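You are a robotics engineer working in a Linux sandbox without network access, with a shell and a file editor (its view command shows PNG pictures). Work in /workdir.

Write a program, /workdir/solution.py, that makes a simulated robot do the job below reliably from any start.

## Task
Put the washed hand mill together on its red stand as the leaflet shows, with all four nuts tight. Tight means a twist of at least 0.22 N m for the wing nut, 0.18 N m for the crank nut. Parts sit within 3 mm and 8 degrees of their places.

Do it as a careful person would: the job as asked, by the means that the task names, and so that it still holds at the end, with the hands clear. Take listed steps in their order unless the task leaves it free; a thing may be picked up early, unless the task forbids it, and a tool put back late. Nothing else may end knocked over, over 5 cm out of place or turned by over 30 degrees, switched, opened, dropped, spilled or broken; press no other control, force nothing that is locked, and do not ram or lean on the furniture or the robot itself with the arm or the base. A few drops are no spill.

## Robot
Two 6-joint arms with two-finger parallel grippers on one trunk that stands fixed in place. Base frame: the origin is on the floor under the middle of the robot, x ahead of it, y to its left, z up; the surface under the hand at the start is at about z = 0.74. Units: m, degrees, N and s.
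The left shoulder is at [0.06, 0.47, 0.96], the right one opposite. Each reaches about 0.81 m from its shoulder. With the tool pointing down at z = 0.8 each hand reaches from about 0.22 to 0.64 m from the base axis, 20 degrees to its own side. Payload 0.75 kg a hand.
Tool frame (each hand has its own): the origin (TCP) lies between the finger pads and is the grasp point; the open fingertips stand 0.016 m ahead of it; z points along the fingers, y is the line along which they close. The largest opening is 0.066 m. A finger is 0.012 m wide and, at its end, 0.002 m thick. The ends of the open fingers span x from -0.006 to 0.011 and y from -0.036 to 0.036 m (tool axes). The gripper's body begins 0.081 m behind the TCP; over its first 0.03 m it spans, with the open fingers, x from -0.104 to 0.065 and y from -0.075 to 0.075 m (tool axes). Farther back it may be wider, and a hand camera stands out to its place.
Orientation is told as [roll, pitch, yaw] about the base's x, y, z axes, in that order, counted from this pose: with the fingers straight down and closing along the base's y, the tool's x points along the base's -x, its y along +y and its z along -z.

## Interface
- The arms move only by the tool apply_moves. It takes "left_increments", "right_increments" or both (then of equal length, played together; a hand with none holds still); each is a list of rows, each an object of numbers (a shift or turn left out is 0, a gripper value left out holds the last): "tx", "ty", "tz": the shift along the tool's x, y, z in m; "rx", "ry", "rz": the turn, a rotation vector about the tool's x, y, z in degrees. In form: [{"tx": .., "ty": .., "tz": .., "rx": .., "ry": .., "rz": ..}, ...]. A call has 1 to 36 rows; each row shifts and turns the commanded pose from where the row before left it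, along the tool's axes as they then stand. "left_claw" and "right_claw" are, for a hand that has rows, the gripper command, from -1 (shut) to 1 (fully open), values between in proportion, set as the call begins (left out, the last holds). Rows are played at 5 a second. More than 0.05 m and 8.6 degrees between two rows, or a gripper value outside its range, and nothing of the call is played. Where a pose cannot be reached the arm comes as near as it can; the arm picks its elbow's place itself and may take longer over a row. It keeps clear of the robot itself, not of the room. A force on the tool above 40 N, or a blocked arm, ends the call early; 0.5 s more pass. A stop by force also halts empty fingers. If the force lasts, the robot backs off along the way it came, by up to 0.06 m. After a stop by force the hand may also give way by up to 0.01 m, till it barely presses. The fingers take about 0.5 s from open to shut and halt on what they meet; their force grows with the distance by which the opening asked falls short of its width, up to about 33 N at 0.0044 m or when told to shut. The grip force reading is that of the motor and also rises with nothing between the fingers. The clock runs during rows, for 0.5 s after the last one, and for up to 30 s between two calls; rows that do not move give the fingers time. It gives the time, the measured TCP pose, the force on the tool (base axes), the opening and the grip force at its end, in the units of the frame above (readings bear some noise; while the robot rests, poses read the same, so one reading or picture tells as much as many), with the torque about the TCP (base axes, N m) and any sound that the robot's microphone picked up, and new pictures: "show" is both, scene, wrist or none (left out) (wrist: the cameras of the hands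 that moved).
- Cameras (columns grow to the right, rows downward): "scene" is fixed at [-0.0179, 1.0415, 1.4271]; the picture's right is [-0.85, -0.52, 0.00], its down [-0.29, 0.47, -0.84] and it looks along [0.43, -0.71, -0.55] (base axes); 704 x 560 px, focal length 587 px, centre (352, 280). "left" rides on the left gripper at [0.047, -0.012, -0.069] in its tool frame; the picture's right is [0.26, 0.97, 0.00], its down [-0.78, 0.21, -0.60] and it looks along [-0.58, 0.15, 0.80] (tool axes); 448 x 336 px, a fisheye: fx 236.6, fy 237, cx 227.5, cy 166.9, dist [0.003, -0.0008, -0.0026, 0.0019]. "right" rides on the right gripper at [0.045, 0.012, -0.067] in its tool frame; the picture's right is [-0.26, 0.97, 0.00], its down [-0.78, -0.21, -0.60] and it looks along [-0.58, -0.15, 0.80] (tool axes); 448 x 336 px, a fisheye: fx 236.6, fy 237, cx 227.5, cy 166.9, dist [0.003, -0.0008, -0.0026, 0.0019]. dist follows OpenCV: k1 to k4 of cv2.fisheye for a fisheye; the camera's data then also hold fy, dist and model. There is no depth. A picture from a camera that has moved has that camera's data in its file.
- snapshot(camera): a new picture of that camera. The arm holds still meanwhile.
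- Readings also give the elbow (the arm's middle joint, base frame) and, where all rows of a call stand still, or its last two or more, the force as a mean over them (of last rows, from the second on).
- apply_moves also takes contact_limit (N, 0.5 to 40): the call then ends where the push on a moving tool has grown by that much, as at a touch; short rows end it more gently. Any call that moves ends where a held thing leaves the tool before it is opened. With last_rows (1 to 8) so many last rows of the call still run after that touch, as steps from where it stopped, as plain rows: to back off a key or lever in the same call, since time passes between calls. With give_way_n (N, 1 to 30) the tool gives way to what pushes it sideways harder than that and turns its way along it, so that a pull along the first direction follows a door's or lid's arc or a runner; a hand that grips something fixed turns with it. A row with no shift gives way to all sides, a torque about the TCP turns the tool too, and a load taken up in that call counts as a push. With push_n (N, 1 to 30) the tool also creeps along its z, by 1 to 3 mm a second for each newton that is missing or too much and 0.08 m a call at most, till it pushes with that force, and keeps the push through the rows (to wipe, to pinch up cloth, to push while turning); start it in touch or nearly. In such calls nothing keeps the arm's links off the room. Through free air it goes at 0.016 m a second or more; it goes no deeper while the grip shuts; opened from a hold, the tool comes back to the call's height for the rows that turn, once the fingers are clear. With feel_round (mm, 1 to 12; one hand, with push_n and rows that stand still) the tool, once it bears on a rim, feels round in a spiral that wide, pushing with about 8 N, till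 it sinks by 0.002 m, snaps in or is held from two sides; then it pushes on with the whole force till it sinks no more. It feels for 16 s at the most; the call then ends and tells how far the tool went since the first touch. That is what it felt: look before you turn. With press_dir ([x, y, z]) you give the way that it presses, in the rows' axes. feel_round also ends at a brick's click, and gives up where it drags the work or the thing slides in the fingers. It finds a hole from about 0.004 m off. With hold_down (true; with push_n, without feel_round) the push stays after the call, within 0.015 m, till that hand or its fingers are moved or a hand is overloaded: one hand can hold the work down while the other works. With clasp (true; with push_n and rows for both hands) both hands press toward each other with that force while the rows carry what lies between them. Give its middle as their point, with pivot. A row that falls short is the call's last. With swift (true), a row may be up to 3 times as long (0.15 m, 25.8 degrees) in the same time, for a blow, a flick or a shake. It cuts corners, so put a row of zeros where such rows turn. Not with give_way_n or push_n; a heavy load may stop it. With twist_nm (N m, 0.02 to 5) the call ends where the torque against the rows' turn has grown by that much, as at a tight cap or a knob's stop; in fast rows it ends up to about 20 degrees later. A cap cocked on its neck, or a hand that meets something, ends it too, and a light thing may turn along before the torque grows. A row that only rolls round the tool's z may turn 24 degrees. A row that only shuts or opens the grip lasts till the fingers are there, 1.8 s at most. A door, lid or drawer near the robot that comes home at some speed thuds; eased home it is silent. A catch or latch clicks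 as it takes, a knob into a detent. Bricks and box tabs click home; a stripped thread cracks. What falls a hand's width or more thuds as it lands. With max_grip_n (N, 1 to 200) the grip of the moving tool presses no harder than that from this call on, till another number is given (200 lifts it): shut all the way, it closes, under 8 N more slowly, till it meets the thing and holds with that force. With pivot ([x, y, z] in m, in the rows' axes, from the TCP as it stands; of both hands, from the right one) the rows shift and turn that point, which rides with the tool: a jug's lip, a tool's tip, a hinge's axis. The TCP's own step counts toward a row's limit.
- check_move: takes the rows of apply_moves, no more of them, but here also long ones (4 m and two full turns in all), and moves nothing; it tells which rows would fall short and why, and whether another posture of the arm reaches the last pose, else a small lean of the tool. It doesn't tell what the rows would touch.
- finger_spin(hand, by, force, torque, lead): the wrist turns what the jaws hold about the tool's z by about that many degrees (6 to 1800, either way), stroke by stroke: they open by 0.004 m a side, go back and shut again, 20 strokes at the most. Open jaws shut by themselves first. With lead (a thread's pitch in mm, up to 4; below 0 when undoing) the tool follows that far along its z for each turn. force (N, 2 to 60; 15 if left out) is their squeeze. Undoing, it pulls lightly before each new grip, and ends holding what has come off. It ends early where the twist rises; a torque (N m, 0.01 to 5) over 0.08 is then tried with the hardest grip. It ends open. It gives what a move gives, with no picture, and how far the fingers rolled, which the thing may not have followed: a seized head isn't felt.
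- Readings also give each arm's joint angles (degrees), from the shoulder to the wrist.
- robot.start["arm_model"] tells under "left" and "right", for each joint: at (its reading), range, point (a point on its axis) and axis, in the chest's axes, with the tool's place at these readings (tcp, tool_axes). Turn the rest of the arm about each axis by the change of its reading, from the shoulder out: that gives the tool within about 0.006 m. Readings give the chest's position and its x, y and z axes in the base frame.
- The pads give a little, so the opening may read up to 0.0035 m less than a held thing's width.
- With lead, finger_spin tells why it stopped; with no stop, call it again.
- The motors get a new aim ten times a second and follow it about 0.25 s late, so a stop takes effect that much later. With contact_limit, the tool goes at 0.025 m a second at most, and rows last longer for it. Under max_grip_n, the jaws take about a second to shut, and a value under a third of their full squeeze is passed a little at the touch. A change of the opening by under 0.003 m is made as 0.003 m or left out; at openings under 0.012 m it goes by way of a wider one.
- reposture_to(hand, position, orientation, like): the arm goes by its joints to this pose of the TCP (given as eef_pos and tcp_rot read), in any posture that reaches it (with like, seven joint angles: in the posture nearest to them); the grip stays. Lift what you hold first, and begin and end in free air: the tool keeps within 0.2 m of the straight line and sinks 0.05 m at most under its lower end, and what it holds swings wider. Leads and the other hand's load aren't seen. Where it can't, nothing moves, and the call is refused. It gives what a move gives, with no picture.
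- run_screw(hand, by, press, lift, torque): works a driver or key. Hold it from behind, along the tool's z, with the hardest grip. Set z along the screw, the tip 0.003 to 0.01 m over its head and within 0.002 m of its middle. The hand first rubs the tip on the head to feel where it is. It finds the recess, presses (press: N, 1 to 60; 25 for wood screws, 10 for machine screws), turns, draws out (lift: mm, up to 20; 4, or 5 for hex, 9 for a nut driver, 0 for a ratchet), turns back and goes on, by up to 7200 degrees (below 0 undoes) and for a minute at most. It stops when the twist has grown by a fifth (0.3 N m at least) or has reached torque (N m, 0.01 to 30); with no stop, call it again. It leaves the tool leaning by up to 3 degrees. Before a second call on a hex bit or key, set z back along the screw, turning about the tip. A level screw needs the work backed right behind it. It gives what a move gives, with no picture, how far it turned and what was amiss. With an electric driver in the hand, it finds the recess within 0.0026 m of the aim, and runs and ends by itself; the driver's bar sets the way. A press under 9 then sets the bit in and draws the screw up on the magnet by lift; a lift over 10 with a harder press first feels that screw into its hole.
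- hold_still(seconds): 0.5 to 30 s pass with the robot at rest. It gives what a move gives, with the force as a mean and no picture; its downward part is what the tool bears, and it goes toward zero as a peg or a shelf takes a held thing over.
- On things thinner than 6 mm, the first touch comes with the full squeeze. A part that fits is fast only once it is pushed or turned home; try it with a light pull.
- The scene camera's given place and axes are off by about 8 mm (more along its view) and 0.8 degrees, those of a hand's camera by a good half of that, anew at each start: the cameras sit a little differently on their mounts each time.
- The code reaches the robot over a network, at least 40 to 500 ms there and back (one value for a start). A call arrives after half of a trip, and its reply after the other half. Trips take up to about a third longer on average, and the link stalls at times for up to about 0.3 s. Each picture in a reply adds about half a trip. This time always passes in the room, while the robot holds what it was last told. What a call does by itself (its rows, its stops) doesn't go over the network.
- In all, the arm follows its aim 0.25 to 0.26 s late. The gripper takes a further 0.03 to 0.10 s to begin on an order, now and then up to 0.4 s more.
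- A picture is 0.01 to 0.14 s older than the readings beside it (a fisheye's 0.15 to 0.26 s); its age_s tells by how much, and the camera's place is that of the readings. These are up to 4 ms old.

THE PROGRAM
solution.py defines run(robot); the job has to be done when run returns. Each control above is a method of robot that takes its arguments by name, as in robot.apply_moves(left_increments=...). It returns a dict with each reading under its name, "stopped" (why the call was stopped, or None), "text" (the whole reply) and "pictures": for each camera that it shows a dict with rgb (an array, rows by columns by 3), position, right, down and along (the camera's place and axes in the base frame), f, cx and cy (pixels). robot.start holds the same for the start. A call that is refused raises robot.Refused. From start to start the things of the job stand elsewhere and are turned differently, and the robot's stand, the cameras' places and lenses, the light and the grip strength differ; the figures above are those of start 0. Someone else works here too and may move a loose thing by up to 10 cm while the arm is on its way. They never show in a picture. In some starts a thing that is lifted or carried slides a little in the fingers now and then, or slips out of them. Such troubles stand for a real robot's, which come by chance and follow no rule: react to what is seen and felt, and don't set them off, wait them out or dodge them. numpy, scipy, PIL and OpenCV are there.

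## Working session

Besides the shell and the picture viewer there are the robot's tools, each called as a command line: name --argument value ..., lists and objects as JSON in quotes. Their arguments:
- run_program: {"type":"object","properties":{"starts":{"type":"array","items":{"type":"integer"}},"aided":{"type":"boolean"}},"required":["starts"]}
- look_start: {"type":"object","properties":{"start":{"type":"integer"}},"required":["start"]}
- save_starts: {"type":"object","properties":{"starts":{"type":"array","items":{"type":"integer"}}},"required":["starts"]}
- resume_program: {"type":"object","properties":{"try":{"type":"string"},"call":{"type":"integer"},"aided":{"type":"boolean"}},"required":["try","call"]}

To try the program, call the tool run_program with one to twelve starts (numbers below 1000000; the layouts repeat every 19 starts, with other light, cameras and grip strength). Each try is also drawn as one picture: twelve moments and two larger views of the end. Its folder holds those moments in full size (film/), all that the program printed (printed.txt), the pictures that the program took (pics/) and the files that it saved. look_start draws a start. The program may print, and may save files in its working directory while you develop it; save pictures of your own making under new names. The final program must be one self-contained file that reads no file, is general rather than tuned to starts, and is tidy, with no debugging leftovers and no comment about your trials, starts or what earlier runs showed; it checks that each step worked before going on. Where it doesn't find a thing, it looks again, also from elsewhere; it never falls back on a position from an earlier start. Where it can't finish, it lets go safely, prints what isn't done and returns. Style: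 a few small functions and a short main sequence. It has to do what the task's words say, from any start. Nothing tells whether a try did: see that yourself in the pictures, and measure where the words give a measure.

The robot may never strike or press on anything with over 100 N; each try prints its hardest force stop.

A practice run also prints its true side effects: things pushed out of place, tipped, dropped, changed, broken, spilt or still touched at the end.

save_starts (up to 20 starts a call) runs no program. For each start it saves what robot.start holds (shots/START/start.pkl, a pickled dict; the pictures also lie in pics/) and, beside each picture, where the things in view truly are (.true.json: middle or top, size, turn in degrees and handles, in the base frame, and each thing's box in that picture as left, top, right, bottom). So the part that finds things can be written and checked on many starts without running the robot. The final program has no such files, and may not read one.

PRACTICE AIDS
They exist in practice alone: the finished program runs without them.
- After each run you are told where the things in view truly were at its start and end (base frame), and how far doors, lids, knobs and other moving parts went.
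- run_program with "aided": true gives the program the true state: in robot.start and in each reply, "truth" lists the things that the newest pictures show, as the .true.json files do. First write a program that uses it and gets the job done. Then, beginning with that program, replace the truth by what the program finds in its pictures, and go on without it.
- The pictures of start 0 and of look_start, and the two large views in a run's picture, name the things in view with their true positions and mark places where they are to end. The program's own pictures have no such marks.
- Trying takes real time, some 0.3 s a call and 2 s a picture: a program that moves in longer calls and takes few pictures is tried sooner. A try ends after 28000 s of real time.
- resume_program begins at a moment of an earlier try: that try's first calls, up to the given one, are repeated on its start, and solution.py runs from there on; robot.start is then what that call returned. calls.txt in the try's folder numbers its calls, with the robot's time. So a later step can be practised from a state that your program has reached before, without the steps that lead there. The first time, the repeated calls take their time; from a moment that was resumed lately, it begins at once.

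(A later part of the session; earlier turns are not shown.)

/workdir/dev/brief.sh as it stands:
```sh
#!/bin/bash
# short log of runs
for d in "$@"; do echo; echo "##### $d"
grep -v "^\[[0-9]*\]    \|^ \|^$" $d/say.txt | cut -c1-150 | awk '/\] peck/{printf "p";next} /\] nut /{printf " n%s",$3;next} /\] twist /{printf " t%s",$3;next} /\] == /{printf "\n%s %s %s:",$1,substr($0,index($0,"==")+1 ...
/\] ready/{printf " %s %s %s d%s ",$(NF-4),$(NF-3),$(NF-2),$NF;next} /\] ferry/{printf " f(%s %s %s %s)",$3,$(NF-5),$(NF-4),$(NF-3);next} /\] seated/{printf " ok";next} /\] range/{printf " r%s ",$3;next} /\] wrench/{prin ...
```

run_program --starts '[95,96,97,98,99,100,101,102,103,104,105,110]' --aided true

```text
start 95: the program ran to its end; ended at 1497 s after 697 calls; force stops 0; side effects: none; picture: runs/021_start95/film.png
truly, at the start (base frame, m): flanged bush middle [0.313, -0.075, 0.754], turned -81.0 degrees; mill shaft middle [0.59, 0.077, 0.825], turned -90.0 degrees; meal sweeper middle [0.415, -0.16, 0.751], turned 9.0 degrees; round grinding plate middle [0.388, 0.375, 0.749], turned 65.0 degrees; feed auger middle [0.398, 0.078, 0.76], turned -66.0 degrees; guard ring middle [0.409, 0.538, 0.76], turned 42.0 degrees; three-eared grinding plate middle [0.588, 0.525, 0.749], turned 0.0 degrees; brass spacer middle [0.509, 0.406, 0.753], turned -47.0 degrees; rubber buffer middle [0.574, -0.127, 0.744], turned -158.0 degrees; brass spacer middle [0.393, -0.083, 0.753], turned -90.0 degrees; rubber buffer middle [0.53, -0.007, 0.744], turned -175.0 degrees; brass spacer middle [0.38, -0.243, 0.753], turned -43.0 degrees; rubber buffer middle [0.374, 0.008, 0.744], turned 26.0 degrees; mill hopper middle [0.645, 0.721, 0.775], turned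 -168.0 degrees; mill crank middle [0.681, -0.118, 0.77], turned -20.0 degrees; wing nut middle [0.525, 0.084, 0.749], turned -155.0 degrees
truly, at the end (base frame, m): mill shaft middle [0.501, 0.26, 0.855], turned -88.0 degrees; round grinding plate middle [0.501, 0.259, 0.825], turned 93.0 degrees; feed auger middle [0.5, 0.259, 0.854], turned -28.0 degrees; guard ring middle [0.503, 0.26, 0.804], turned -91.0 degrees; three-eared grinding plate middle [0.49, 0.277, 0.835], turned 30.0 degrees; brass spacer middle [0.459, 0.331, 0.813], turned 63.0 degrees; rubber buffer middle [0.459, 0.189, 0.837], turned -123.0 degrees; brass spacer middle [0.46, 0.189, 0.813], turned -13.0 degrees; rubber buffer middle [0.46, 0.331, 0.837], turned -170.0 degrees; brass spacer middle [0.582, 0.259, 0.813], turned -96.0 degrees; rubber buffer middle [0.581, 0.26, 0.837], turned 45.0 degrees; mill hopper middle [0.645, 0.721, 0.775], turned -168.0 degrees; mill crank middle [0.681, -0.118, 0.77], turned -20.0 degrees; wing nut middle [0.525, 0.084, 0.749], turned -155.0 degrees; wing nut middle [0.582, 0.26, 0.853], turned -38.0 degrees; wing nut middle [0.46, -0.024, 0.749], turned -93.0 degrees
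Starting over, as the left arm was stopped (stopped in row 6 (left hand): the held thing left the tool; the commanded pose is now the measured one).
Starting over, as the wing nut jams above its seat.
Starting over, as the wing nut jams above its seat.
Starting over, as the wing nut jams above its seat.
Starting over, as the wing nut jams above its seat.
Starting over, as the fingers have missed the wing nut.
Stopped, as the wing nut could not be put in its place. Not in place: wing nut, wing nut, wing nut, hopper, crank, crank nut

start 96: the program ran to its end; ended at 1465 s after 602 calls; force stops 0; side effects: none; picture: runs/021_start96/film.png
truly, at the start (base frame, m): flanged bush middle [0.317, -0.114, 0.754], turned -69.0 degrees; mill shaft middle [0.54, 0.077, 0.825], turned -90.0 degrees; meal sweeper middle [0.637, 0.029, 0.751], turned 164.0 degrees; round grinding plate middle [0.308, 0.473, 0.749], turned -88.0 degrees; feed auger middle [0.493, -0.072, 0.76], turned -117.0 degrees; guard ring middle [0.324, 0.622, 0.76], turned 90.0 degrees; three-eared grinding plate middle [0.508, 0.518, 0.749], turned -50.0 degrees; brass spacer middle [0.296, 0.387, 0.753], turned 159.0 degrees; rubber buffer middle [0.283, 0.069, 0.744], turned 55.0 degrees; brass spacer middle [0.306, 0.205, 0.753], turned 47.0 degrees; rubber buffer middle [0.327, -0.212, 0.744], turned 140.0 degrees; brass spacer middle [0.399, 0.027, 0.753], turned 112.0 degrees; rubber buffer middle [0.4, 0.082, 0.744], turned -104.0 degrees; mill hopper middle [0.522, 0.746, 0.775], turned -103.0 degrees; mill crank middle [0.493, -0.241, 0.77], turned -13.0 degrees; wing nut middle [0.461, 0.112, 0.749], turned 53.0 degrees
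truly, at the end (base frame, m): mill shaft middle [0.45, 0.259, 0.855], turned -90.0 degrees; meal sweeper middle [0.439, 0.259, 0.804], turned -90.0 degrees; round grinding plate middle [0.451, 0.259, 0.825], turned 30.0 degrees; feed auger middle [0.45, 0.26, 0.854], turned -31.0 degrees; guard ring middle [0.452, 0.26, 0.804], turned -92.0 degrees; three-eared grinding plate middle [0.471, 0.259, 0.835], turned -90.0 degrees; brass spacer middle [0.409, 0.331, 0.813], turned -106.0 degrees; rubber buffer middle [0.408, 0.19, 0.837], turned 54.0 degrees; brass spacer middle [0.409, 0.189, 0.813], turned -3.0 degrees; rubber buffer middle [0.531, 0.261, 0.837], turned 152.0 degrees; brass spacer middle [0.532, 0.26, 0.813], turned 146.0 degrees; rubber buffer middle [0.409, 0.331, 0.837], turned -73.0 degrees; mill hopper middle [0.522, 0.746, 0.775], turned -103.0 degrees; mill crank middle [0.493, -0.241, 0.77], turned -13.0 degrees; wing nut middle [0.461, 0.112, 0.749], turned 53.0 degrees; wing nut middle [0.568, 0.301, 0.749], turned 74.0 degrees
Starting over, as the fingers have missed the wing nut.
Starting over, as the fingers have missed the wing nut.
Starting over, as the fingers have missed the wing nut.
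Starting over, as the wing nut jams above its seat.
Starting over, as the left arm cannot reach that far.
Starting over, as the left arm cannot reach that far.
Stopped, as the wing nut could not be put in its place. Not in place: wing nut, wing nut, wing nut, hopper, crank, crank nut

start 97: the program ran to its end; ended at 542 s after 187 calls; force stops 0; side effects: none; picture: runs/021_start97/film.png
truly, at the start (base frame, m): flanged bush middle [0.346, -0.089, 0.754], turned 55.0 degrees; mill shaft middle [0.54, 0.077, 0.825], turned -90.0 degrees; meal sweeper middle [0.595, -0.077, 0.751], turned 152.0 degrees; round grinding plate middle [0.336, 0.473, 0.749], turned -139.0 degrees; feed auger middle [0.282, -0.047, 0.76], turned -80.0 degrees; guard ring middle [0.359, 0.63, 0.76], turned -6.0 degrees; three-eared grinding plate middle [0.578, 0.496, 0.749], turned 171.0 degrees; brass spacer middle [0.29, 0.011, 0.753], turned -120.0 degrees; rubber buffer middle [0.625, 0.222, 0.744], turned -128.0 degrees; brass spacer middle [0.285, 0.319, 0.753], turned -120.0 degrees; rubber buffer middle [0.358, -0.197, 0.744], turned -157.0 degrees; brass spacer middle [0.462, 0.055, 0.753], turned -4.0 degrees; rubber buffer middle [0.369, -0.001, 0.744], turned 95.0 degrees; mill hopper middle [0.582, 0.748, 0.775], turned -79.0 degrees; mill crank middle [0.489, -0.246, 0.77], turned 150.0 degrees; wing nut middle [0.48, 0.116, 0.749], turned -32.0 degrees
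truly, at the end (base frame, m): flanged bush middle [0.449, 0.26, 0.786], turned 78.0 degrees; mill shaft middle [0.449, 0.26, 0.855], turned -88.0 degrees; round grinding plate middle [0.336, 0.473, 0.749], turned -139.0 degrees; feed auger middle [0.282, -0.047, 0.76], turned -80.0 degrees; guard ring middle [0.359, 0.63, 0.76], turned -6.0 degrees; three-eared grinding plate middle [0.578, 0.496, 0.749], turned 171.0 degrees; brass spacer middle [0.29, 0.011, 0.753], turned -120.0 degrees; brass spacer middle [0.285, 0.319, 0.753], turned -120.0 degrees; rubber buffer middle [0.369, -0.001, 0.744], turned 95.0 degrees; mill hopper middle [0.582, 0.748, 0.775], turned -79.0 degrees; mill crank middle [0.489, -0.246, 0.77], turned 150.0 degrees; wing nut middle [0.597, 0.307, 0.749], turned 172.0 degrees; wing nut middle [0.29, 0.103, 0.749], turned -43.0 degrees; crank nut middle [0.446, -0.027, 0.749], turned 99.0 degrees
Starting over, as the right arm was stopped (stopped in row 10 (right hand): the held thing left the tool; the commanded pose is now the measured one).
Stopped, as the sweeper is nowhere to be seen. Not in place: sweeper, round plate, auger, guard, spacer, spacer, spacer, eared plate, buffer, buffer, buffer, wing nut, wing nut, wing nut, hopper, crank, crank nut

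start 98: the program ran to its end; ended at 1954 s after 810 calls; force stops 0; side effects: none; picture: runs/021_start98/film.png
truly, at the start (base frame, m): flanged bush middle [0.286, -0.011, 0.754], turned 162.0 degrees; mill shaft middle [0.54, 0.177, 0.825], turned -90.0 degrees; meal sweeper middle [0.597, 0.252, 0.751], turned -175.0 degrees; round grinding plate middle [0.348, 0.624, 0.749], turned 66.0 degrees; feed auger middle [0.6, 0.375, 0.76], turned 155.0 degrees; guard ring middle [0.387, 0.816, 0.76], turned 146.0 degrees; three-eared grinding plate middle [0.539, 0.627, 0.749], turned -16.0 degrees; brass spacer middle [0.288, 0.164, 0.753], turned 20.0 degrees; rubber buffer middle [0.49, 0.028, 0.744], turned -73.0 degrees; brass spacer middle [0.354, -0.029, 0.753], turned 120.0 degrees; rubber buffer middle [0.306, 0.029, 0.744], turned -72.0 degrees; brass spacer middle [0.471, 0.21, 0.753], turned -161.0 degrees; rubber buffer middle [0.609, -0.072, 0.744], turned -106.0 degrees; mill hopper middle [0.549, 0.823, 0.775], turned -178.0 degrees; mill crank middle [0.511, -0.1, 0.77], turned -163.0 degrees; wing nut middle [0.291, 0.428, 0.749], turned 115.0 degrees
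truly, at the end (base frame, m): mill shaft middle [0.451, 0.36, 0.855], turned -87.0 degrees; meal sweeper middle [0.456, 0.37, 0.804], turned 153.0 degrees; round grinding plate middle [0.451, 0.36, 0.825], turned 155.0 degrees; feed auger middle [0.45, 0.36, 0.854], turned 152.0 degrees; guard ring middle [0.452, 0.36, 0.804], turned -89.0 degrees; three-eared grinding plate middle [0.44, 0.377, 0.835], turned 30.0 degrees; brass spacer middle [0.532, 0.36, 0.813], turned 72.0 degrees; rubber buffer middle [0.409, 0.431, 0.837], turned -44.0 degrees; brass spacer middle [0.409, 0.289, 0.813], turned -143.0 degrees; rubber buffer middle [0.532, 0.36, 0.837], turned -28.0 degrees; brass spacer middle [0.409, 0.43, 0.813], turned -20.0 degrees; rubber buffer middle [0.409, 0.29, 0.837], turned 17.0 degrees; mill hopper middle [0.549, 0.823, 0.775], turned -178.0 degrees; mill crank middle [0.511, -0.1, 0.77], turned -163.0 degrees; wing nut middle [0.532, 0.36, 0.853], turned -22.0 degrees; wing nut middle [0.378, 0.269, 0.749], turned 162.0 degrees
Starting over, as the left arm was stopped (out of reach).
Starting over, as the left arm was stopped (out of reach).
Starting over, as the left arm was stopped (out of reach).
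Starting over, as the fingers have missed the wing nut.
Starting over, as the fingers have missed the wing nut.
Starting over, as the fingers have missed the wing nut.
Starting over, as the fingers have missed the wing nut.
Starting over, as the wing nut jams above its seat.
Starting over, as the wing nut jams above its seat.
Starting over, as the wing nut jams above its seat.
Starting over, as the fingers have missed the wing nut.
Starting over, as the fingers have missed the wing nut.
Stopped, as the wing nut could not be put in its place. Not in place: wing nut, wing nut, hopper, crank, crank nut

start 99: the program ran to its end; ended at 633 s after 238 calls; force stops 0; side effects: none; picture: runs/021_start99/film.png
truly, at the start (base frame, m): flanged bush middle [0.604, -0.242, 0.754], turned -138.0 degrees; mill shaft middle [0.54, -0.023, 0.825], turned -90.0 degrees; meal sweeper middle [0.407, -0.009, 0.751], turned -147.0 degrees; round grinding plate middle [0.624, 0.203, 0.749], turned 4.0 degrees; feed auger middle [0.344, -0.184, 0.76], turned -74.0 degrees; guard ring middle [0.328, 0.573, 0.76], turned 76.0 degrees; three-eared grinding plate middle [0.489, 0.358, 0.749], turned -1.0 degrees; brass spacer middle [0.323, -0.118, 0.753], turned -90.0 degrees; rubber buffer middle [0.418, -0.262, 0.744], turned 12.0 degrees; brass spacer middle [0.304, -0.318, 0.753], turned -21.0 degrees; rubber buffer middle [0.621, -0.278, 0.744], turned 23.0 degrees; brass spacer middle [0.324, 0.136, 0.753], turned 97.0 degrees; rubber buffer middle [0.621, -0.079, 0.744], turned -96.0 degrees; mill hopper middle [0.62, 0.54, 0.775], turned 121.0 degrees; mill crank middle [0.486, -0.157, 0.77], turned 147.0 degrees; wing nut middle [0.459, 0.473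, 0.749], turned 143.0 degrees
truly, at the end (base frame, m): flanged bush middle [0.45, 0.16, 0.786], turned -174.0 degrees; mill shaft middle [0.432, 0.013, 0.751], turned -122.0 degrees; meal sweeper middle [0.407, -0.01, 0.751], turned -149.0 degrees; round grinding plate middle [0.624, 0.203, 0.749], turned 4.0 degrees; feed auger middle [0.344, -0.184, 0.76], turned -74.0 degrees; guard ring middle [0.328, 0.573, 0.76], turned 76.0 degrees; three-eared grinding plate middle [0.489, 0.358, 0.749], turned -1.0 degrees; brass spacer middle [0.323, -0.118, 0.753], turned -90.0 degrees; rubber buffer middle [0.418, -0.262, 0.744], turned 12.0 degrees; brass spacer middle [0.304, -0.318, 0.753], turned -21.0 degrees; rubber buffer middle [0.621, -0.278, 0.744], turned 23.0 degrees; brass spacer middle [0.324, 0.136, 0.753], turned 97.0 degrees; rubber buffer middle [0.621, -0.079, 0.744], turned -96.0 degrees; mill hopper middle [0.62, 0.54, 0.775], turned 121.0 degrees; mill crank middle [0.486, -0.157, 0.77], turned 147.0 degrees; wing nut middle [0.459, 0.473, 0.749], turned 143.0 degrees
Starting over, as the right arm was stopped (stopped in row 10 (right hand): the held thing left the tool; the commanded pose is now the measured one).
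Starting over, as the left arm was stopped (stopped in row 8 (left hand): the arm was blocked; the commanded pose is now the measured one).
Stopped, as the shaft is nowhere to be seen. Not in place: shaft, sweeper, round plate, auger, guard, spacer, spacer, spacer, eared plate, buffer, buffer, buffer, wing nut, wing nut, wing nut, hopper, crank, crank nut

start 100: the program ran to its end; ended at 574 s after 182 calls; force stops 0; side effects: none; picture: runs/021_start100/film.png
truly, at the start (base frame, m): flanged bush middle [0.53, 0.203, 0.762], turned -114.0 degrees; mill shaft middle [0.54, -0.023, 0.825], turned -90.0 degrees; meal sweeper middle [0.43, 0.015, 0.751], turned -144.0 degrees; round grinding plate middle [0.395, 0.412, 0.749], turned 89.0 degrees; feed auger middle [0.72, -0.252, 0.76], turned -70.0 degrees; guard ring middle [0.365, 0.554, 0.76], turned 17.0 degrees; three-eared grinding plate middle [0.59, 0.368, 0.749], turned -127.0 degrees; brass spacer middle [0.55, -0.223, 0.753], turned 42.0 degrees; rubber buffer middle [0.304, 0.016, 0.744], turned -43.0 degrees; brass spacer middle [0.334, -0.036, 0.753], turned -61.0 degrees; rubber buffer middle [0.433, -0.12, 0.744], turned 34.0 degrees; brass spacer middle [0.475, -0.158, 0.753], turned -112.0 degrees; rubber buffer middle [0.365, -0.159, 0.744], turned 70.0 degrees; mill hopper middle [0.587, 0.611, 0.775], turned 28.0 degrees; mill crank middle [0.464, -0.279, 0.77], turned 87.0 degrees; wing nut middle [0.296, 0.186, 0.749], turned -169.0 degrees
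truly, at the end (base frame, m): flanged bush middle [0.45, 0.16, 0.786], turned -43.0 degrees; mill shaft middle [0.447, -0.009, 0.772], turned -94.0 degrees; meal sweeper middle [0.43, 0.015, 0.751], turned -144.0 degrees; round grinding plate middle [0.395, 0.412, 0.749], turned 89.0 degrees; feed auger middle [0.72, -0.252, 0.76], turned -70.0 degrees; guard ring middle [0.365, 0.554, 0.76], turned 17.0 degrees; three-eared grinding plate middle [0.59, 0.368, 0.749], turned -127.0 degrees; brass spacer middle [0.55, -0.223, 0.753], turned 42.0 degrees; rubber buffer middle [0.304, 0.016, 0.744], turned -43.0 degrees; brass spacer middle [0.334, -0.036, 0.753], turned -61.0 degrees; rubber buffer middle [0.433, -0.12, 0.744], turned 34.0 degrees; brass spacer middle [0.475, -0.158, 0.753], turned -112.0 degrees; rubber buffer middle [0.365, -0.159, 0.744], turned 70.0 degrees; mill hopper middle [0.587, 0.611, 0.775], turned 28.0 degrees; mill crank middle [0.464, -0.279, 0.77], turned 87.0 degrees; wing nut middle [0.296, 0.186, 0.749], turned -169.0 degrees
Starting over, as the left arm cannot reach that far.
Starting over, as the left arm was stopped (stopped in row 6 (left hand): the arm was blocked; the commanded pose is now the measured one).
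Stopped, as the shaft is nowhere to be seen. Not in place: shaft, sweeper, round plate, auger, guard, spacer, spacer, spacer, eared plate, buffer, buffer, buffer, wing nut, wing nut, wing nut, hopper, crank, crank nut

start 101: the program ran to its end; ended at 1558 s after 722 calls; force stops 0; side effects: none; picture: runs/021_start101/film.png
truly, at the start (base frame, m): flanged bush middle [0.416, -0.079, 0.754], turned -40.0 degrees; mill shaft middle [0.59, 0.027, 0.825], turned -90.0 degrees; meal sweeper middle [0.448, 0.039, 0.751], turned 16.0 degrees; round grinding plate middle [0.378, 0.374, 0.749], turned -133.0 degrees; feed auger middle [0.308, 0.209, 0.76], turned -29.0 degrees; guard ring middle [0.391, 0.564, 0.76], turned 106.0 degrees; three-eared grinding plate middle [0.56, 0.445, 0.749], turned -90.0 degrees; brass spacer middle [0.639, 0.054, 0.753], turned 27.0 degrees; rubber buffer middle [0.353, -0.121, 0.744], turned -120.0 degrees; brass spacer middle [0.674, 0.108, 0.753], turned 27.0 degrees; rubber buffer middle [0.437, -0.141, 0.744], turned 29.0 degrees; brass spacer middle [0.531, -0.008, 0.753], turned 55.0 degrees; rubber buffer middle [0.622, -0.103, 0.744], turned 3.0 degrees; mill hopper middle [0.596, 0.612, 0.775], turned 165.0 degrees; mill crank middle [0.552, -0.187, 0.77], turned 156.0 degrees; wing nut middle [0.596, 0.123, 0.749], turned 127.0 degrees
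truly, at the end (base frame, m): mill shaft middle [0.501, 0.21, 0.855], turned -92.0 degrees; meal sweeper middle [0.506, 0.2, 0.804], turned 29.0 degrees; round grinding plate middle [0.501, 0.21, 0.825], turned 147.0 degrees; feed auger middle [0.5, 0.21, 0.854], turned -32.0 degrees; guard ring middle [0.502, 0.21, 0.804], turned -88.0 degrees; three-eared grinding plate middle [0.52, 0.21, 0.835], turned -90.0 degrees; brass spacer middle [0.459, 0.281, 0.813], turned -140.0 degrees; rubber buffer middle [0.582, 0.211, 0.837], turned -142.0 degrees; brass spacer middle [0.582, 0.209, 0.813], turned -30.0 degrees; rubber buffer middle [0.46, 0.281, 0.837], turned 66.0 degrees; brass spacer middle [0.458, 0.139, 0.813], turned 96.0 degrees; rubber buffer middle [0.458, 0.14, 0.837], turned 22.0 degrees; mill hopper middle [0.596, 0.612, 0.775], turned 165.0 degrees; mill crank middle [0.552, -0.187, 0.77], turned 156.0 degrees; wing nut middle [0.687, 0.281, 0.749], turned 16.0 degrees; wing nut middle [0.582, 0.21, 0.853], turned 157.0 degrees
Starting over, as the round plate is not where it was.
Starting over, as the left arm was stopped (stopped in row 7 (left hand): the arm was blocked (forearm on something outside); the commanded pose is now the measured one).
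Starting over, as the left arm was stopped (stopped in row 4 (left hand): the arm was blocked (forearm on something outside); the commanded pose is now the measured one).
Starting over, as the fingers have missed the wing nut.
Starting over, as the wing nut jams above its seat.
Starting over, as the left arm cannot reach that far.
Starting over, as the left arm cannot reach that far.
Starting over, as the left arm cannot reach that far.
Starting over, as the left arm cannot reach that far.
Stopped, as the wing nut could not be put in its place. Not in place: wing nut, wing nut, wing nut, hopper, crank, crank nut

start 102: the program ran to its end; ended at 1372 s after 577 calls; force stops 1, the hardest at 44 N; side effects: none; picture: runs/021_start102/film.png
truly, at the start (base frame, m): flanged bush middle [0.412, -0.122, 0.763], turned 177.0 degrees; mill shaft middle [0.54, 0.177, 0.825], turned -90.0 degrees; meal sweeper middle [0.462, 0.006, 0.751], turned 147.0 degrees; round grinding plate middle [0.336, 0.522, 0.749], turned 72.0 degrees; feed auger middle [0.665, 0.271, 0.76], turned -176.0 degrees; guard ring middle [0.359, 0.815, 0.76], turned 163.0 degrees; three-eared grinding plate middle [0.591, 0.558, 0.749], turned 63.0 degrees; brass spacer middle [0.364, 0.231, 0.753], turned 14.0 degrees; rubber buffer middle [0.309, -0.019, 0.744], turned -73.0 degrees; brass spacer middle [0.337, 0.274, 0.753], turned 74.0 degrees; rubber buffer middle [0.284, -0.095, 0.744], turned -84.0 degrees; brass spacer middle [0.494, 0.176, 0.753], turned -168.0 degrees; rubber buffer middle [0.408, -0.123, 0.744], turned -60.0 degrees; mill hopper middle [0.574, 0.781, 0.775], turned -144.0 degrees; mill crank middle [0.608, -0.029, 0.77], turned -61.0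 degrees; wing nut middle [0.325, 0.711, 0.749], turned 1.0 degrees
truly, at the end (base frame, m): mill shaft middle [0.45, 0.36, 0.855], turned 151.0 degrees; meal sweeper middle [0.456, 0.37, 0.804], turned 152.0 degrees; round grinding plate middle [0.451, 0.36, 0.825], turned 91.0 degrees; feed auger middle [0.451, 0.36, 0.854], turned 154.0 degrees; guard ring middle [0.451, 0.36, 0.804], turned -93.0 degrees; three-eared grinding plate middle [0.441, 0.378, 0.835], turned 30.0 degrees; brass spacer middle [0.409, 0.431, 0.813], turned 118.0 degrees; rubber buffer middle [0.409, 0.431, 0.837], turned -9.0 degrees; brass spacer middle [0.532, 0.36, 0.813], turned 98.0 degrees; rubber buffer middle [0.532, 0.36, 0.837], turned -120.0 degrees; brass spacer middle [0.409, 0.289, 0.813], turned -92.0 degrees; rubber buffer middle [0.408, 0.289, 0.837], turned -5.0 degrees; mill hopper middle [0.574, 0.781, 0.775], turned -144.0 degrees; mill crank middle [0.608, -0.029, 0.77], turned -61.0 degrees; wing nut middle [0.325, 0.711, 0.749], turned 1.0 degrees; wing nut middle [0.676, 0.335, 0.749], turned 81.0 degrees
Starting over, as the left arm was stopped (stopped in row 11 (left hand): the force on the tool passed its limit at 44 N (the readings are from after the stop); the commanded pose is now the measured one).
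Starting over, as the left arm cannot reach that far.
Starting over, as the left arm cannot reach that far.
Starting over, as the left arm cannot reach that far.
Starting over, as the wing nut jams above its seat.
Starting over, as the left arm cannot reach that far.
Stopped, as the wing nut could not be put in its place. Not in place: wing nut, wing nut, wing nut, hopper, crank, crank nut

start 103: the program ran to its end; ended at 1464 s after 621 calls; force stops 1, the hardest at 45 N; side effects: none; picture: runs/021_start103/film.png
truly, at the start (base frame, m): flanged bush middle [0.614, -0.217, 0.754], turned 89.0 degrees; mill shaft middle [0.54, -0.023, 0.825], turned -90.0 degrees; meal sweeper middle [0.625, 0.122, 0.751], turned -127.0 degrees; round grinding plate middle [0.354, 0.386, 0.749], turned 68.0 degrees; feed auger middle [0.399, -0.074, 0.76], turned -96.0 degrees; guard ring middle [0.416, 0.622, 0.76], turned 171.0 degrees; three-eared grinding plate middle [0.562, 0.372, 0.749], turned -74.0 degrees; brass spacer middle [0.297, 0.188, 0.753], turned -42.0 degrees; rubber buffer middle [0.326, -0.136, 0.744], turned 147.0 degrees; brass spacer middle [0.289, -0.036, 0.753], turned -71.0 degrees; rubber buffer middle [0.505, -0.295, 0.744], turned 137.0 degrees; brass spacer middle [0.292, 0.005, 0.753], turned -86.0 degrees; rubber buffer middle [0.274, 0.073, 0.744], turned -39.0 degrees; mill hopper middle [0.588, 0.57, 0.775], turned 16.0 degrees; mill crank middle [0.642, -0.034, 0.77], turned 114.0 degrees; wing nut middle [0.277, 0.125, 0.749], turned 176.0 degrees
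truly, at the end (base frame, m): mill shaft middle [0.45, 0.16, 0.855], turned -94.0 degrees; meal sweeper middle [0.445, 0.17, 0.804], turned -154.0 degrees; round grinding plate middle [0.45, 0.16, 0.825], turned 86.0 degrees; feed auger middle [0.45, 0.159, 0.854], turned -94.0 degrees; guard ring middle [0.454, 0.16, 0.804], turned -90.0 degrees; three-eared grinding plate middle [0.471, 0.16, 0.835], turned -90.0 degrees; brass spacer middle [0.409, 0.089, 0.813], turned -101.0 degrees; rubber buffer middle [0.531, 0.16, 0.837], turned 121.0 degrees; brass spacer middle [0.532, 0.16, 0.813], turned -9.0 degrees; rubber buffer middle [0.408, 0.231, 0.837], turned -174.0 degrees; brass spacer middle [0.409, 0.231, 0.813], turned -53.0 degrees; rubber buffer middle [0.409, 0.089, 0.837], turned -31.0 degrees; mill hopper middle [0.588, 0.57, 0.775], turned 16.0 degrees; mill crank middle [0.642, -0.034, 0.77], turned 114.0 degrees; wing nut middle [0.277, 0.125, 0.749], turned 176.0 degrees; wing nut middle [0.558, 0.22, 0.749], turned 124.0 degrees
Starting over, as the eared plate is not where it was.
Starting over, as the fingers have missed the wing nut.
Starting over, as the left arm was stopped (stopped in row 9 (left hand): the force on the tool passed its limit at 45 N (the readings are from after the stop); the commanded pose is now the measured one).
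Starting over, as the fingers have missed the wing nut.
Starting over, as the left arm cannot reach that far.
Starting over, as the left arm was stopped (out of reach).
Starting over, as the left arm was stopped (out of reach).
Stopped, as the wing nut could not be put in its place. Not in place: wing nut, wing nut, wing nut, hopper, crank, crank nut

start 104: the program ran to its end; ended at 1312 s after 522 calls; force stops 0; side effects: none; picture: runs/021_start104/film.png
truly, at the start (base frame, m): flanged bush middle [0.329, -0.406, 0.754], turned -171.0 degrees; mill shaft middle [0.54, -0.223, 0.825], turned -90.0 degrees; meal sweeper middle [0.587, -0.078, 0.751], turned -122.0 degrees; round grinding plate middle [0.304, 0.036, 0.749], turned 61.0 degrees; feed auger middle [0.402, -0.299, 0.76], turned 30.0 degrees; guard ring middle [0.37, 0.436, 0.76], turned -156.0 degrees; three-eared grinding plate middle [0.562, 0.219, 0.749], turned -160.0 degrees; brass spacer middle [0.478, -0.28, 0.753], turned 28.0 degrees; rubber buffer middle [0.389, -0.225, 0.744], turned 89.0 degrees; brass spacer middle [0.379, -0.378, 0.753], turned 37.0 degrees; rubber buffer middle [0.272, -0.405, 0.744], turned 158.0 degrees; brass spacer middle [0.349, -0.55, 0.753], turned 11.0 degrees; rubber buffer middle [0.636, -0.232, 0.744], turned 158.0 degrees; mill hopper middle [0.551, 0.447, 0.775], turned -127.0 degrees; mill crank middle [0.477, -0.415, 0.77], turned 154.0 degrees; wing nut middle [0.412, 0.07, 0.749], turned 74.0 degrees
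truly, at the end (base frame, m): mill shaft middle [0.45, -0.04, 0.855], turned -93.0 degrees; round grinding plate middle [0.45, -0.04, 0.825], turned 27.0 degrees; feed auger middle [0.45, -0.039, 0.854], turned 27.0 degrees; guard ring middle [0.452, -0.04, 0.804], turned -89.0 degrees; three-eared grinding plate middle [0.44, -0.059, 0.835], turned 150.0 degrees; rubber buffer middle [0.409, -0.111, 0.837], turned 91.0 degrees; brass spacer middle [0.409, 0.031, 0.813], turned -19.0 degrees; rubber buffer middle [0.531, -0.04, 0.837], turned 73.0 degrees; brass spacer middle [0.409, -0.111, 0.813], turned -41.0 degrees; rubber buffer middle [0.409, 0.031, 0.837], turned 147.0 degrees; mill hopper middle [0.551, 0.447, 0.775], turned -127.0 degrees; mill crank middle [0.477, -0.415, 0.77], turned 154.0 degrees; wing nut middle [0.412, 0.07, 0.749], turned 74.0 degrees; wing nut middle [0.532, -0.04, 0.86], turned -127.0 degrees; wing nut middle [0.475, -0.196, 0.749], turned -140.0 degrees; crank nut middle [0.375, -0.481, 0.749], turned -4.0 degrees
Starting over, as the right arm was stopped (stopped in row 4 (right hand): the held thing left the tool; the commanded pose is now the measured one).
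Starting over, as the spacer is not where it was.
Starting over, as the left arm was stopped (out of reach).
Starting over, as the left arm was stopped (out of reach).
Starting over, as the fingers have missed the wing nut.
Starting over, as the fingers have missed the wing nut.
Starting over, as the fingers have missed the wing nut.
Starting over, as the fingers have missed the wing nut.
Stopped, as the wing nut could not be put in its place. Not in place: wing nut, wing nut, wing nut, hopper, crank, crank nut

start 105: the program ran to its end; ended at 2117 s after 1032 calls; force stops 0; side effects: none; picture: runs/021_start105/film.png
truly, at the start (base frame, m): flanged bush middle [0.322, -0.166, 0.754], turned -43.0 degrees; mill shaft middle [0.54, 0.077, 0.825], turned -90.0 degrees; meal sweeper middle [0.583, 0.184, 0.751], turned -172.0 degrees; round grinding plate middle [0.344, 0.395, 0.749], turned 156.0 degrees; feed auger middle [0.547, -0.178, 0.76], turned -26.0 degrees; guard ring middle [0.335, 0.603, 0.76], turned 169.0 degrees; three-eared grinding plate middle [0.552, 0.467, 0.749], turned -150.0 degrees; brass spacer middle [0.327, -0.228, 0.753], turned 64.0 degrees; rubber buffer middle [0.368, -0.057, 0.744], turned -44.0 degrees; brass spacer middle [0.494, -0.217, 0.753], turned -169.0 degrees; rubber buffer middle [0.437, -0.104, 0.744], turned -107.0 degrees; brass spacer middle [0.292, 0.161, 0.753], turned -17.0 degrees; rubber buffer middle [0.492, -0.108, 0.744], turned -5.0 degrees; mill hopper middle [0.592, 0.712, 0.775], turned -77.0 degrees; mill crank middle [0.567, -0.02, 0.772], turned 15.0 degrees; wing nut middle [0.364, 0.048, 0.749], turned 77.0 degrees
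truly, at the end (base frame, m): mill shaft middle [0.451, 0.259, 0.855], turned -90.0 degrees; round grinding plate middle [0.451, 0.26, 0.825], turned -92.0 degrees; feed auger middle [0.45, 0.26, 0.854], turned 31.0 degrees; guard ring middle [0.452, 0.26, 0.804], turned -91.0 degrees; three-eared grinding plate middle [0.44, 0.242, 0.835], turned 150.0 degrees; brass spacer middle [0.409, 0.33, 0.813], turned 125.0 degrees; rubber buffer middle [0.532, 0.26, 0.837], turned -18.0 degrees; brass spacer middle [0.408, 0.189, 0.813], turned 148.0 degrees; rubber buffer middle [0.409, 0.331, 0.837], turned -116.0 degrees; brass spacer middle [0.532, 0.259, 0.813], turned 39.0 degrees; rubber buffer middle [0.408, 0.189, 0.837], turned 36.0 degrees; mill hopper middle [0.592, 0.712, 0.775], turned -77.0 degrees; mill crank middle [0.567, -0.02, 0.772], turned 15.0 degrees; wing nut middle [0.532, 0.26, 0.853], turned 145.0 degrees; wing nut middle [0.409, 0.331, 0.853], turned 143.0 degrees; crank nut middle [0.302, -0.034, 0.749], turned -99.0 degrees
Starting over, as the left arm was stopped (stopped in row 5 (left hand): the held thing left the tool; the commanded pose is now the measured one).
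Starting over, as the spacer is not where it was.
Starting over, as the wing nut does not go into its place.
Starting over, as the left arm cannot reach that far.
Starting over, as the wing nut is not where it was.
Starting over, as the left arm cannot reach that far.
Starting over, as the left arm cannot reach that far.
Starting over, as the wing nut jams above its seat.
Starting over, as the wing nut jams above its seat.
Starting over, as the wing nut jams above its seat.
Stopped, as the wing nut could not be put in its place. Not in place: wing nut, wing nut, hopper, crank, crank nut

start 110: the program ran to its end; ended at 249 s after 96 calls; force stops 0; side effects: pm shaft is still touched; picture: runs/021_start110/film.png
truly, at the start (base frame, m): flanged bush middle [0.353, -0.024, 0.754], turned 90.0 degrees; mill shaft middle [0.59, 0.027, 0.825], turned -90.0 degrees; meal sweeper middle [0.449, 0.042, 0.751], turned 16.0 degrees; round grinding plate middle [0.365, 0.509, 0.749], turned 113.0 degrees; feed auger middle [0.351, -0.165, 0.76], turned 172.0 degrees; guard ring middle [0.506, 0.675, 0.76], turned 174.0 degrees; three-eared grinding plate middle [0.617, 0.465, 0.749], turned -6.0 degrees; brass spacer middle [0.481, -0.123, 0.753], turned -9.0 degrees; rubber buffer middle [0.524, -0.101, 0.744], turned 122.0 degrees; brass spacer middle [0.705, 0.184, 0.753], turned 155.0 degrees; rubber buffer middle [0.492, -0.315, 0.744], turned -127.0 degrees; brass spacer middle [0.355, 0.254, 0.753], turned 31.0 degrees; rubber buffer middle [0.397, -0.035, 0.744], turned -93.0 degrees; mill hopper middle [0.698, 0.65, 0.775], turned 132.0 degrees; mill crank middle [0.708, -0.117, 0.77], turned 105.0 degrees; wing nut middle [0.479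, 0.409, 0.749], turned -143.0 degrees
truly, at the end (base frame, m): flanged bush middle [0.5, 0.21, 0.786], turned 113.0 degrees; mill shaft middle [0.597, 0.024, 0.866], turned -88.0 degrees; meal sweeper middle [0.449, 0.042, 0.751], turned 16.0 degrees; round grinding plate middle [0.365, 0.509, 0.749], turned 113.0 degrees; feed auger middle [0.351, -0.165, 0.76], turned 172.0 degrees; guard ring middle [0.506, 0.675, 0.76], turned 174.0 degrees; three-eared grinding plate middle [0.617, 0.465, 0.749], turned -6.0 degrees; brass spacer middle [0.481, -0.123, 0.753], turned -9.0 degrees; rubber buffer middle [0.524, -0.101, 0.744], turned 122.0 degrees; brass spacer middle [0.705, 0.184, 0.753], turned 155.0 degrees; rubber buffer middle [0.492, -0.315, 0.744], turned -127.0 degrees; brass spacer middle [0.355, 0.254, 0.753], turned 31.0 degrees; rubber buffer middle [0.397, -0.035, 0.744], turned -93.0 degrees; mill hopper middle [0.698, 0.65, 0.775], turned 132.0 degrees; mill crank middle [0.708, -0.117, 0.77], turned 105.0 degrees; wing nut middle [0.479, 0.409, 0.749], turned -143.0 degrees
Starting over, as the left arm was stopped (stopped in row 6 (left hand): the arm was blocked; the commanded pose is now the measured one).
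Stopped, as the left arm cannot reach that far. Not in place: shaft, sweeper, round plate, auger, guard, spacer, spacer, spacer, eared plate, buffer, buffer, buffer, wing nut, wing nut, wing nut, hopper, crank, crank nut
FAILED ValueError: cannot convert float NaN to integer
```

```bash
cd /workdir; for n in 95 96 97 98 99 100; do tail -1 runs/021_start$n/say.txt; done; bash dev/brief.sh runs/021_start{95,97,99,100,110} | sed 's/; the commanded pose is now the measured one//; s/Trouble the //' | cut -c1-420
```

```text
[697] end rss 240 wall 1858 cpu 77
[602] end rss 237 wall 1744 cpu 76
[187] end rss 239 wall 752 cpu 61
[810] end rss 239 wall 2245 cpu 93
[238] end rss 239 wall 853 cpu 79
[182] end rss 241 wall 786 cpu 71

##### runs/021_start95

    [39] cal 0.86 
    [39] found 21 of 21 
[39] bush  : L0.4 g0 t8/8 d4 pp ok
[69] shaft  : L1.0 g0 t24/24 d0 ppp ok
[99] sweeper  : f(sweeper R3.6 g0 t0/0) L2.4 g0 t24/24 d20 pp ok
[147] round plate : L1.4 g0 t24/24 d0 pp ok
[172] auger  : L0.0 g0 t0/0 d0 ppp ok
[201] guard  : L2.0 g0 t16/16 d16  ok
[219] spacer 0 : f(spacer R0.7 g0 t0/0) L0.5 g0 t8/8 d0 p ok
[262] spacer 120 : L0.4 g0 t0/0 d0 p ok
[284] spacer 240 : L1.3 g0 t24/24 d0 p ok
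[309] eared plate : L1.0 g0 t24/24 d0 p ok
[332] buffer 0 : L0.3 g0 t0/0 d4 p ok
[354] buffer 120 : L1.8 g0 t24/24 d0 p ok
[380] buffer 240 : f(buffer R0.7 g0 t16/16) L0.3 g0 t0/0 d4 pp ok
[425] wing nut 0 : f(wing L5.5 g1 t21/48)
    [438] !! call left arm was stopped (stopped in row 6 (left hand): the held thing left the tool 
    [438] recover [None, 'wing nut'] 
    [443] search wing nut [0.5 0.5 0.8] 
    [447] found wing nut (532,407,10 l94)  f(wing L6.4 g2 t4/8) f(wing L4.2 g1 t44/36) L0.6 g0 t0/0 d0  r335 p wl0 n110.2 n110.0 n109.6 n109.8 n109.5 n109.4 n109.0 n108.7 n108.4 n108.1 n107.6
    [598] !! call left arm was stopped (stopped in row 4 (left hand): the torque grew by the amount asked; the commanded pose is now the measu  n107.6 t0.06 t0.43
    [609] !! tighten wing nut jams above its seat 
    [609] recover [None, None]  wl0 n107.7
    [619] !! call left arm was stopped (stopped in row 3 (left hand): the torque grew by the amount asked; the commanded pose is now the measu  n107.4 t0.19 t0.20 t0.51
    [630] !! tighten wing nut jams above its seat 
    [630] recover [None, None]  wl0 n106.7
    [640] !! call left arm was stopped (stopped in row 3 (left hand): the torque grew by the amount asked; the commanded pose is now the measu  n106.4 t0.17 t0.37 t0.63
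    [653] !! tighten wing nut jams above its seat 
    [653] recover [None, None]  wl0 n106.6
    [663] !! call left arm was stopped (stopped in row 3 (left hand): the torque grew by the amount asked; the commanded pose is now the measu  n106.6 t-0.02 t0.71
    [676] !! tighten wing nut jams above its seat 
    [676] recover [None, None]  wl0 n106.4
    [686] !! call left arm was stopped (stopped in row 3 (left hand): the torque grew by the amount asked; the commanded pose is now the measu 
    [691] !! grasp_nut fingers have missed the wing nut 
    [691] recover [None, None] 
    [693] !! install wing nut could not be put in its place 
    [693] PRINT Stopped, as the wing nut could not be put in its place. Not in place: wing nut, wing nut, wing nut, hopper, crank, crank nut 
    [693] recover [None, None] 
    [697] end rss 240 wall 1858 cpu 77 
##### runs/021_start97

    [39] cal 0.82 
    [39] found 21 of 21 
[39] bush  : L0.7 g0 t16/16 d4 p ok
[63] shaft  : L0.4 g0 t16/16 d0 p ok
[85] sweeper  : f(sweeper R4.3 g0 t24/24)
    [97] !! call right arm was stopped (stopped in row 10 (right hand): the held thing left the tool; the commanded pose is now the measured o 
    [97] recover ['sweeper', None] 
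    [103] search sweeper [0.5 0.0 0.8] 
    [183] !! search Missing the sweeper is nowhere to be seen 
    [183] PRINT Stopped, as the sweeper is nowhere to be seen. Not in place: sweeper, round plate, auger, guard, spacer, spacer, spacer, eared plate, buff 
    [183] recover [None, None] 
    [187] end rss 239 wall 752 cpu 61 
##### runs/021_start99

    [39] cal 0.78 
    [39] found 21 of 21  f(crank L3.7 g0 t40/40)
[61] bush  : f(bush R2.7 g0 t36/29)
    [72] !! call right arm was stopped (stopped in row 10 (right hand): the held thing left the tool; the commanded pose is now the measured o 
    [72] recover ['bush', None] 
    [77] search bush [0.6 -0.2 0.8] 
    [81] found bush (607,-233,15 l74)  f(bush R2.8 g0 t36/29) L0.3 g0 t0/0 d4 p ok
[125] shaft  : L2.4 g0 t32/32 d0 
    [144] !! call left arm was stopped (stopped in row 8 (left hand): the arm was blocked) 
    [144] recover [None, 'shaft'] 
    [155] search shaft [0.5 -0.0 0.8] 
    [234] !! search Missing the shaft is nowhere to be seen 
    [234] PRINT Stopped, as the shaft is nowhere to be seen. Not in place: shaft, sweeper, round plate, auger, guard, spacer, spacer, spacer, eared plate, 
    [234] recover [None, None] 
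    [238] end rss 239 wall 853 cpu 79 
##### runs/021_start100

    [39] cal 0.94 
    [39] found 21 of 21 
[39] bush  : L0.5 g0 t8/8 d4 p ok
[60] shaft  : L2.2 g0 t32/32 d0 
    [66] !! glide left arm cannot reach that far 
    [66] recover [None, None] 
    [67] !! glide left arm cannot reach that far  L2.3 g0 t32/32 d0 
    [87] !! call left arm was stopped (stopped in row 6 (left hand): the arm was blocked) 
    [87] recover [None, 'shaft'] 
    [98] search shaft [0.5 -0.0 0.8] 
    [178] !! search Missing the shaft is nowhere to be seen 
    [178] PRINT Stopped, as the shaft is nowhere to be seen. Not in place: shaft, sweeper, round plate, auger, guard, spacer, spacer, spacer, eared plate, 
    [178] recover [None, None] 
    [182] end rss 241 wall 786 cpu 71 
##### runs/021_start110

    [39] cal 0.88 
    [39] found 21 of 21 
[39] bush  : L0.3 g0 t0/0 d4 pp ok
[75] shaft  : L2.2 g0 t32/32 d0 
    [90] !! call left arm was stopped (stopped in row 6 (left hand): the arm was blocked) 
    [90] recover [None, 'shaft'] 
    [94] !! glide left arm cannot reach that far 
    [94] PRINT Stopped, as the left arm cannot reach that far. Not in place: shaft, sweeper, round plate, auger, guard, spacer, spacer, spacer, eared plat 
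    [94] recover [None, 'shaft'] 
    [96] Traceback (most recent call last): 
    ValueError: cannot convert float NaN to integer 
    [96] PRINT FAILED ValueError: cannot convert float NaN to integer 
    [96] end rss 238 wall 424 cpu 46 
```

```bash
cd /workdir && awk -F'[][]' '$2>=76 && $2<=94' runs/021_start110/say.txt | cut -c1-170; echo; awk -F'[][]' '$2>=62 && $2<=98' runs/021_start100/say.txt | cut -c1-170
```

```text
[77]    fit measure shaft 2 sup 0.66 [-0.3 0.6 0.5 0.1 -0.1 0.5]
[77]    fit measure shaft 2 sup 0.66 [0.0 0.0 -0.0 0.0 0.0 0.1]
[77] ready shaft (591,25,79 l0) L2.2 g0 t32/32 slide 0
[79]    fit take shaft 1 sup 0.52 [0.4 0.5 -0.0 0.0 -0.0 0.8]
[80]    glide settle [0.0 1.3 -7.5] miss [-0.2 1.5 -9.5] 0.9deg F [6.1 -5.6 -0.1]
[81]    glide settle [0.2 -1.5 9.5] miss [-0.5 0.3 -4.2] 0.3deg F [3.7 -2.7 -1.3]
[82]    glide settle [0.5 -0.3 4.2] miss [0.9 0.1 -2.8] 0.2deg F [2.8 -2.3 1.2]
[83]    glide take [-0.9 -0.1 -45.9] miss [-2.0 2.3 -7.3] 0.4deg F [3.7 -2.4 1.1]
[84]    glide settle [2.0 -2.3 5.8] miss [-0.7 -1.3 5.5] 0.3deg F [-4.9 4.5 -0.5]
[85]    glide settle [0.7 1.3 -5.5] miss [0.6 -0.1 0.5] 0.1deg F [-4.1 5.2 -0.5]
[86]    shut 14.0 of 16.0 True
[87]    load shaft sup 0.49* [0.4 0.8 -0.4 1.7 -0.1 1.4] gap 14.0 true-est [-1.3 1.7 0.8] tilt 0 z 86
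[88]    glide withdraw [0.0 0.0 33.0] miss [-1.6 0.2 -8.0] 0.8deg F [-4.4 3.2 -1.6]
[89]    load shaft sup 0.54 [0.1 -0.1 -0.2 -0.9 -1.3 -0.2] gap 14.0 true-est [-2.0 2.0 0.6] tilt 0 z 111
[90] !! call Trouble the left arm was stopped (stopped in row 6 (left hand): the arm was blocked; the commanded pose is now the measured one)
[90] PRINT Starting over, as the left arm was stopped (stopped in row 6 (left hand): the arm was blocked; the commanded pose is now the measured one).
[90] recover [None, 'shaft']
[91]    shut 14.0 of 16.0 True
[92]    glide withdraw [0.0 0.0 18.0] miss [0.5 0.7 0.3] 0.3deg F [-1.1 2.2 -3.9]
[94]    load shaft sup 0.52 [0.4 -0.1 -0.0 0.4 -2.1 -1.2] gap 14.0 true-est [-0.9 3.0 1.0] tilt 7 z 120
[94] !! glide Trouble the left arm cannot reach that far
[94] PRINT Stopped, as the left arm cannot reach that far. Not in place: shaft, sweeper, round plate, auger, guard, spacer, spacer, spacer, eared plate, buffer, buffer, b
[94] recover [None, 'shaft']

[63]    fit measure shaft 2 sup 0.53 [-0.5 0.5 -0.4 0.0 -0.0 -1.4]
[63]    fit measure shaft 2 sup 0.52 [-0.0 -0.0 -0.1 -0.0 0.0 -0.0]
[63] ready shaft (543,-24,78 l0) L2.2 g0 t32/32 slide 0
[66]    fit take shaft 1 sup 0.47 [2.0 -0.9 0.0 0.0 0.0 1.2]
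[66] !! glide Trouble the left arm cannot reach that far
[66] PRINT Starting over, as the left arm cannot reach that far.
[66] recover [None, None]
[67] !! glide Trouble the left arm cannot reach that far
[70]    fit measure shaft 2 sup 0.44 [-1.4 0.7 0.5 0.1 -0.0 -1.2]
[70]    fit measure shaft 2 sup 0.45 [-0.0 -0.1 0.2 0.1 -0.1 0.0]
[70] ready shaft (543,-24,79 l0) L2.3 g0 t32/32 slide 0
[73]    fit take shaft 1 sup 0.43 [-0.1 1.4 -0.0 -0.0 0.0 2.4]
[74]    glide settle [-0.9 4.3 1.4] miss [-1.7 3.5 -6.5] 1.0deg F [3.5 -4.4 -0.7]
[75]    glide settle [1.7 -3.5 6.5] miss [-1.0 1.4 -5.6] 0.4deg F [3.3 -4.0 0.6]
[76]    glide settle [1.0 -1.4 5.6] miss [-1.0 -0.8 4.4] 0.4deg F [-3.1 3.0 -1.5]
[77]    glide settle [1.0 0.8 -4.4] miss [-0.7 0.5 -4.3] 0.6deg F [-1.7 2.0 0.8]
[78]    glide settle [0.7 -0.5 4.3] miss [-1.8 0.6 -9.7] 0.9deg F [1.8 -2.9 -1.1]
[79]    glide take [1.8 -0.6 -39.0] miss [-1.5 0.5 -0.4] 0.2deg F [4.5 -5.1 -1.1]
[80]    glide settle [1.5 -0.5 -1.1] miss [1.5 -2.1 8.2] 0.7deg F [-2.9 5.7 0.2]
[81]    glide settle [-1.5 2.1 -8.2] miss [-1.0 -0.2 -1.4] 0.3deg F [-0.3 -1.0 2.0]
[82]    glide settle [1.0 0.2 1.4] miss [-0.1 0.2 -0.1] 0.2deg F [-3.3 3.6 0.2]
[83]    shut 14.1 of 16.0 True
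[84]    load shaft sup 0.45* [-0.7 -0.1 -0.6 1.9 1.0 1.6] gap 14.1 true-est [-0.2 -0.2 0.1] tilt 0 z 86
[85]    glide withdraw [0.0 0.0 33.0] miss [-1.9 1.1 -10.0] 1.0deg F [-2.4 1.6 -3.3]
[86]    load shaft sup 0.49* [0.8 -0.1 0.3 -0.2 0.4 -1.0] gap 14.1 true-est [2.2 -1.2 0.9] tilt 1 z 109
[87] !! call Trouble the left arm was stopped (stopped in row 6 (left hand): the arm was blocked; the commanded pose is now the measured one)
[87] PRINT Starting over, as the left arm was stopped (stopped in row 6 (left hand): the arm was blocked; the commanded pose is now the measured one).
[87] recover [None, 'shaft']
[88]    shut 14.1 of 16.0 True
[89]    glide withdraw [0.0 0.0 18.0] miss [-0.4 0.8 -3.4] 0.5deg F [1.6 -2.1 -3.3]
[91]    load shaft sup 0.51 [-0.1 0.1 -0.0 -0.6 -1.0 -0.8] gap 14.1 true-est [-2.4 1.4 1.0] tilt 6 z 135
[92]    glide set_down [-1.9 1.5 -45.3] miss [2.9 -3.1 21.4] 2.1deg F [-2.9 3.6 10.1]
[93]    glide set_down [-2.9 3.1 -26.9] miss [5.8 -3.9 26.9] 2.8deg F [-1.4 2.8 16.8]
[95]    glide withdraw [0.0 0.0 54.0] miss [-1.7 -0.1 -17.6] 1.0deg F [-1.7 1.4 -1.3]
[98]    fit measure shaft 2 sup 0.14 [0.1 3.4 1.1 0.1 -0.0 9.0]
[98]    fit measure shaft 2 sup 0.16 [0.5 0.2 -0.2 0.2 0.1 1.8]
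[98] search shaft [0.5 -0.0 0.8]
```

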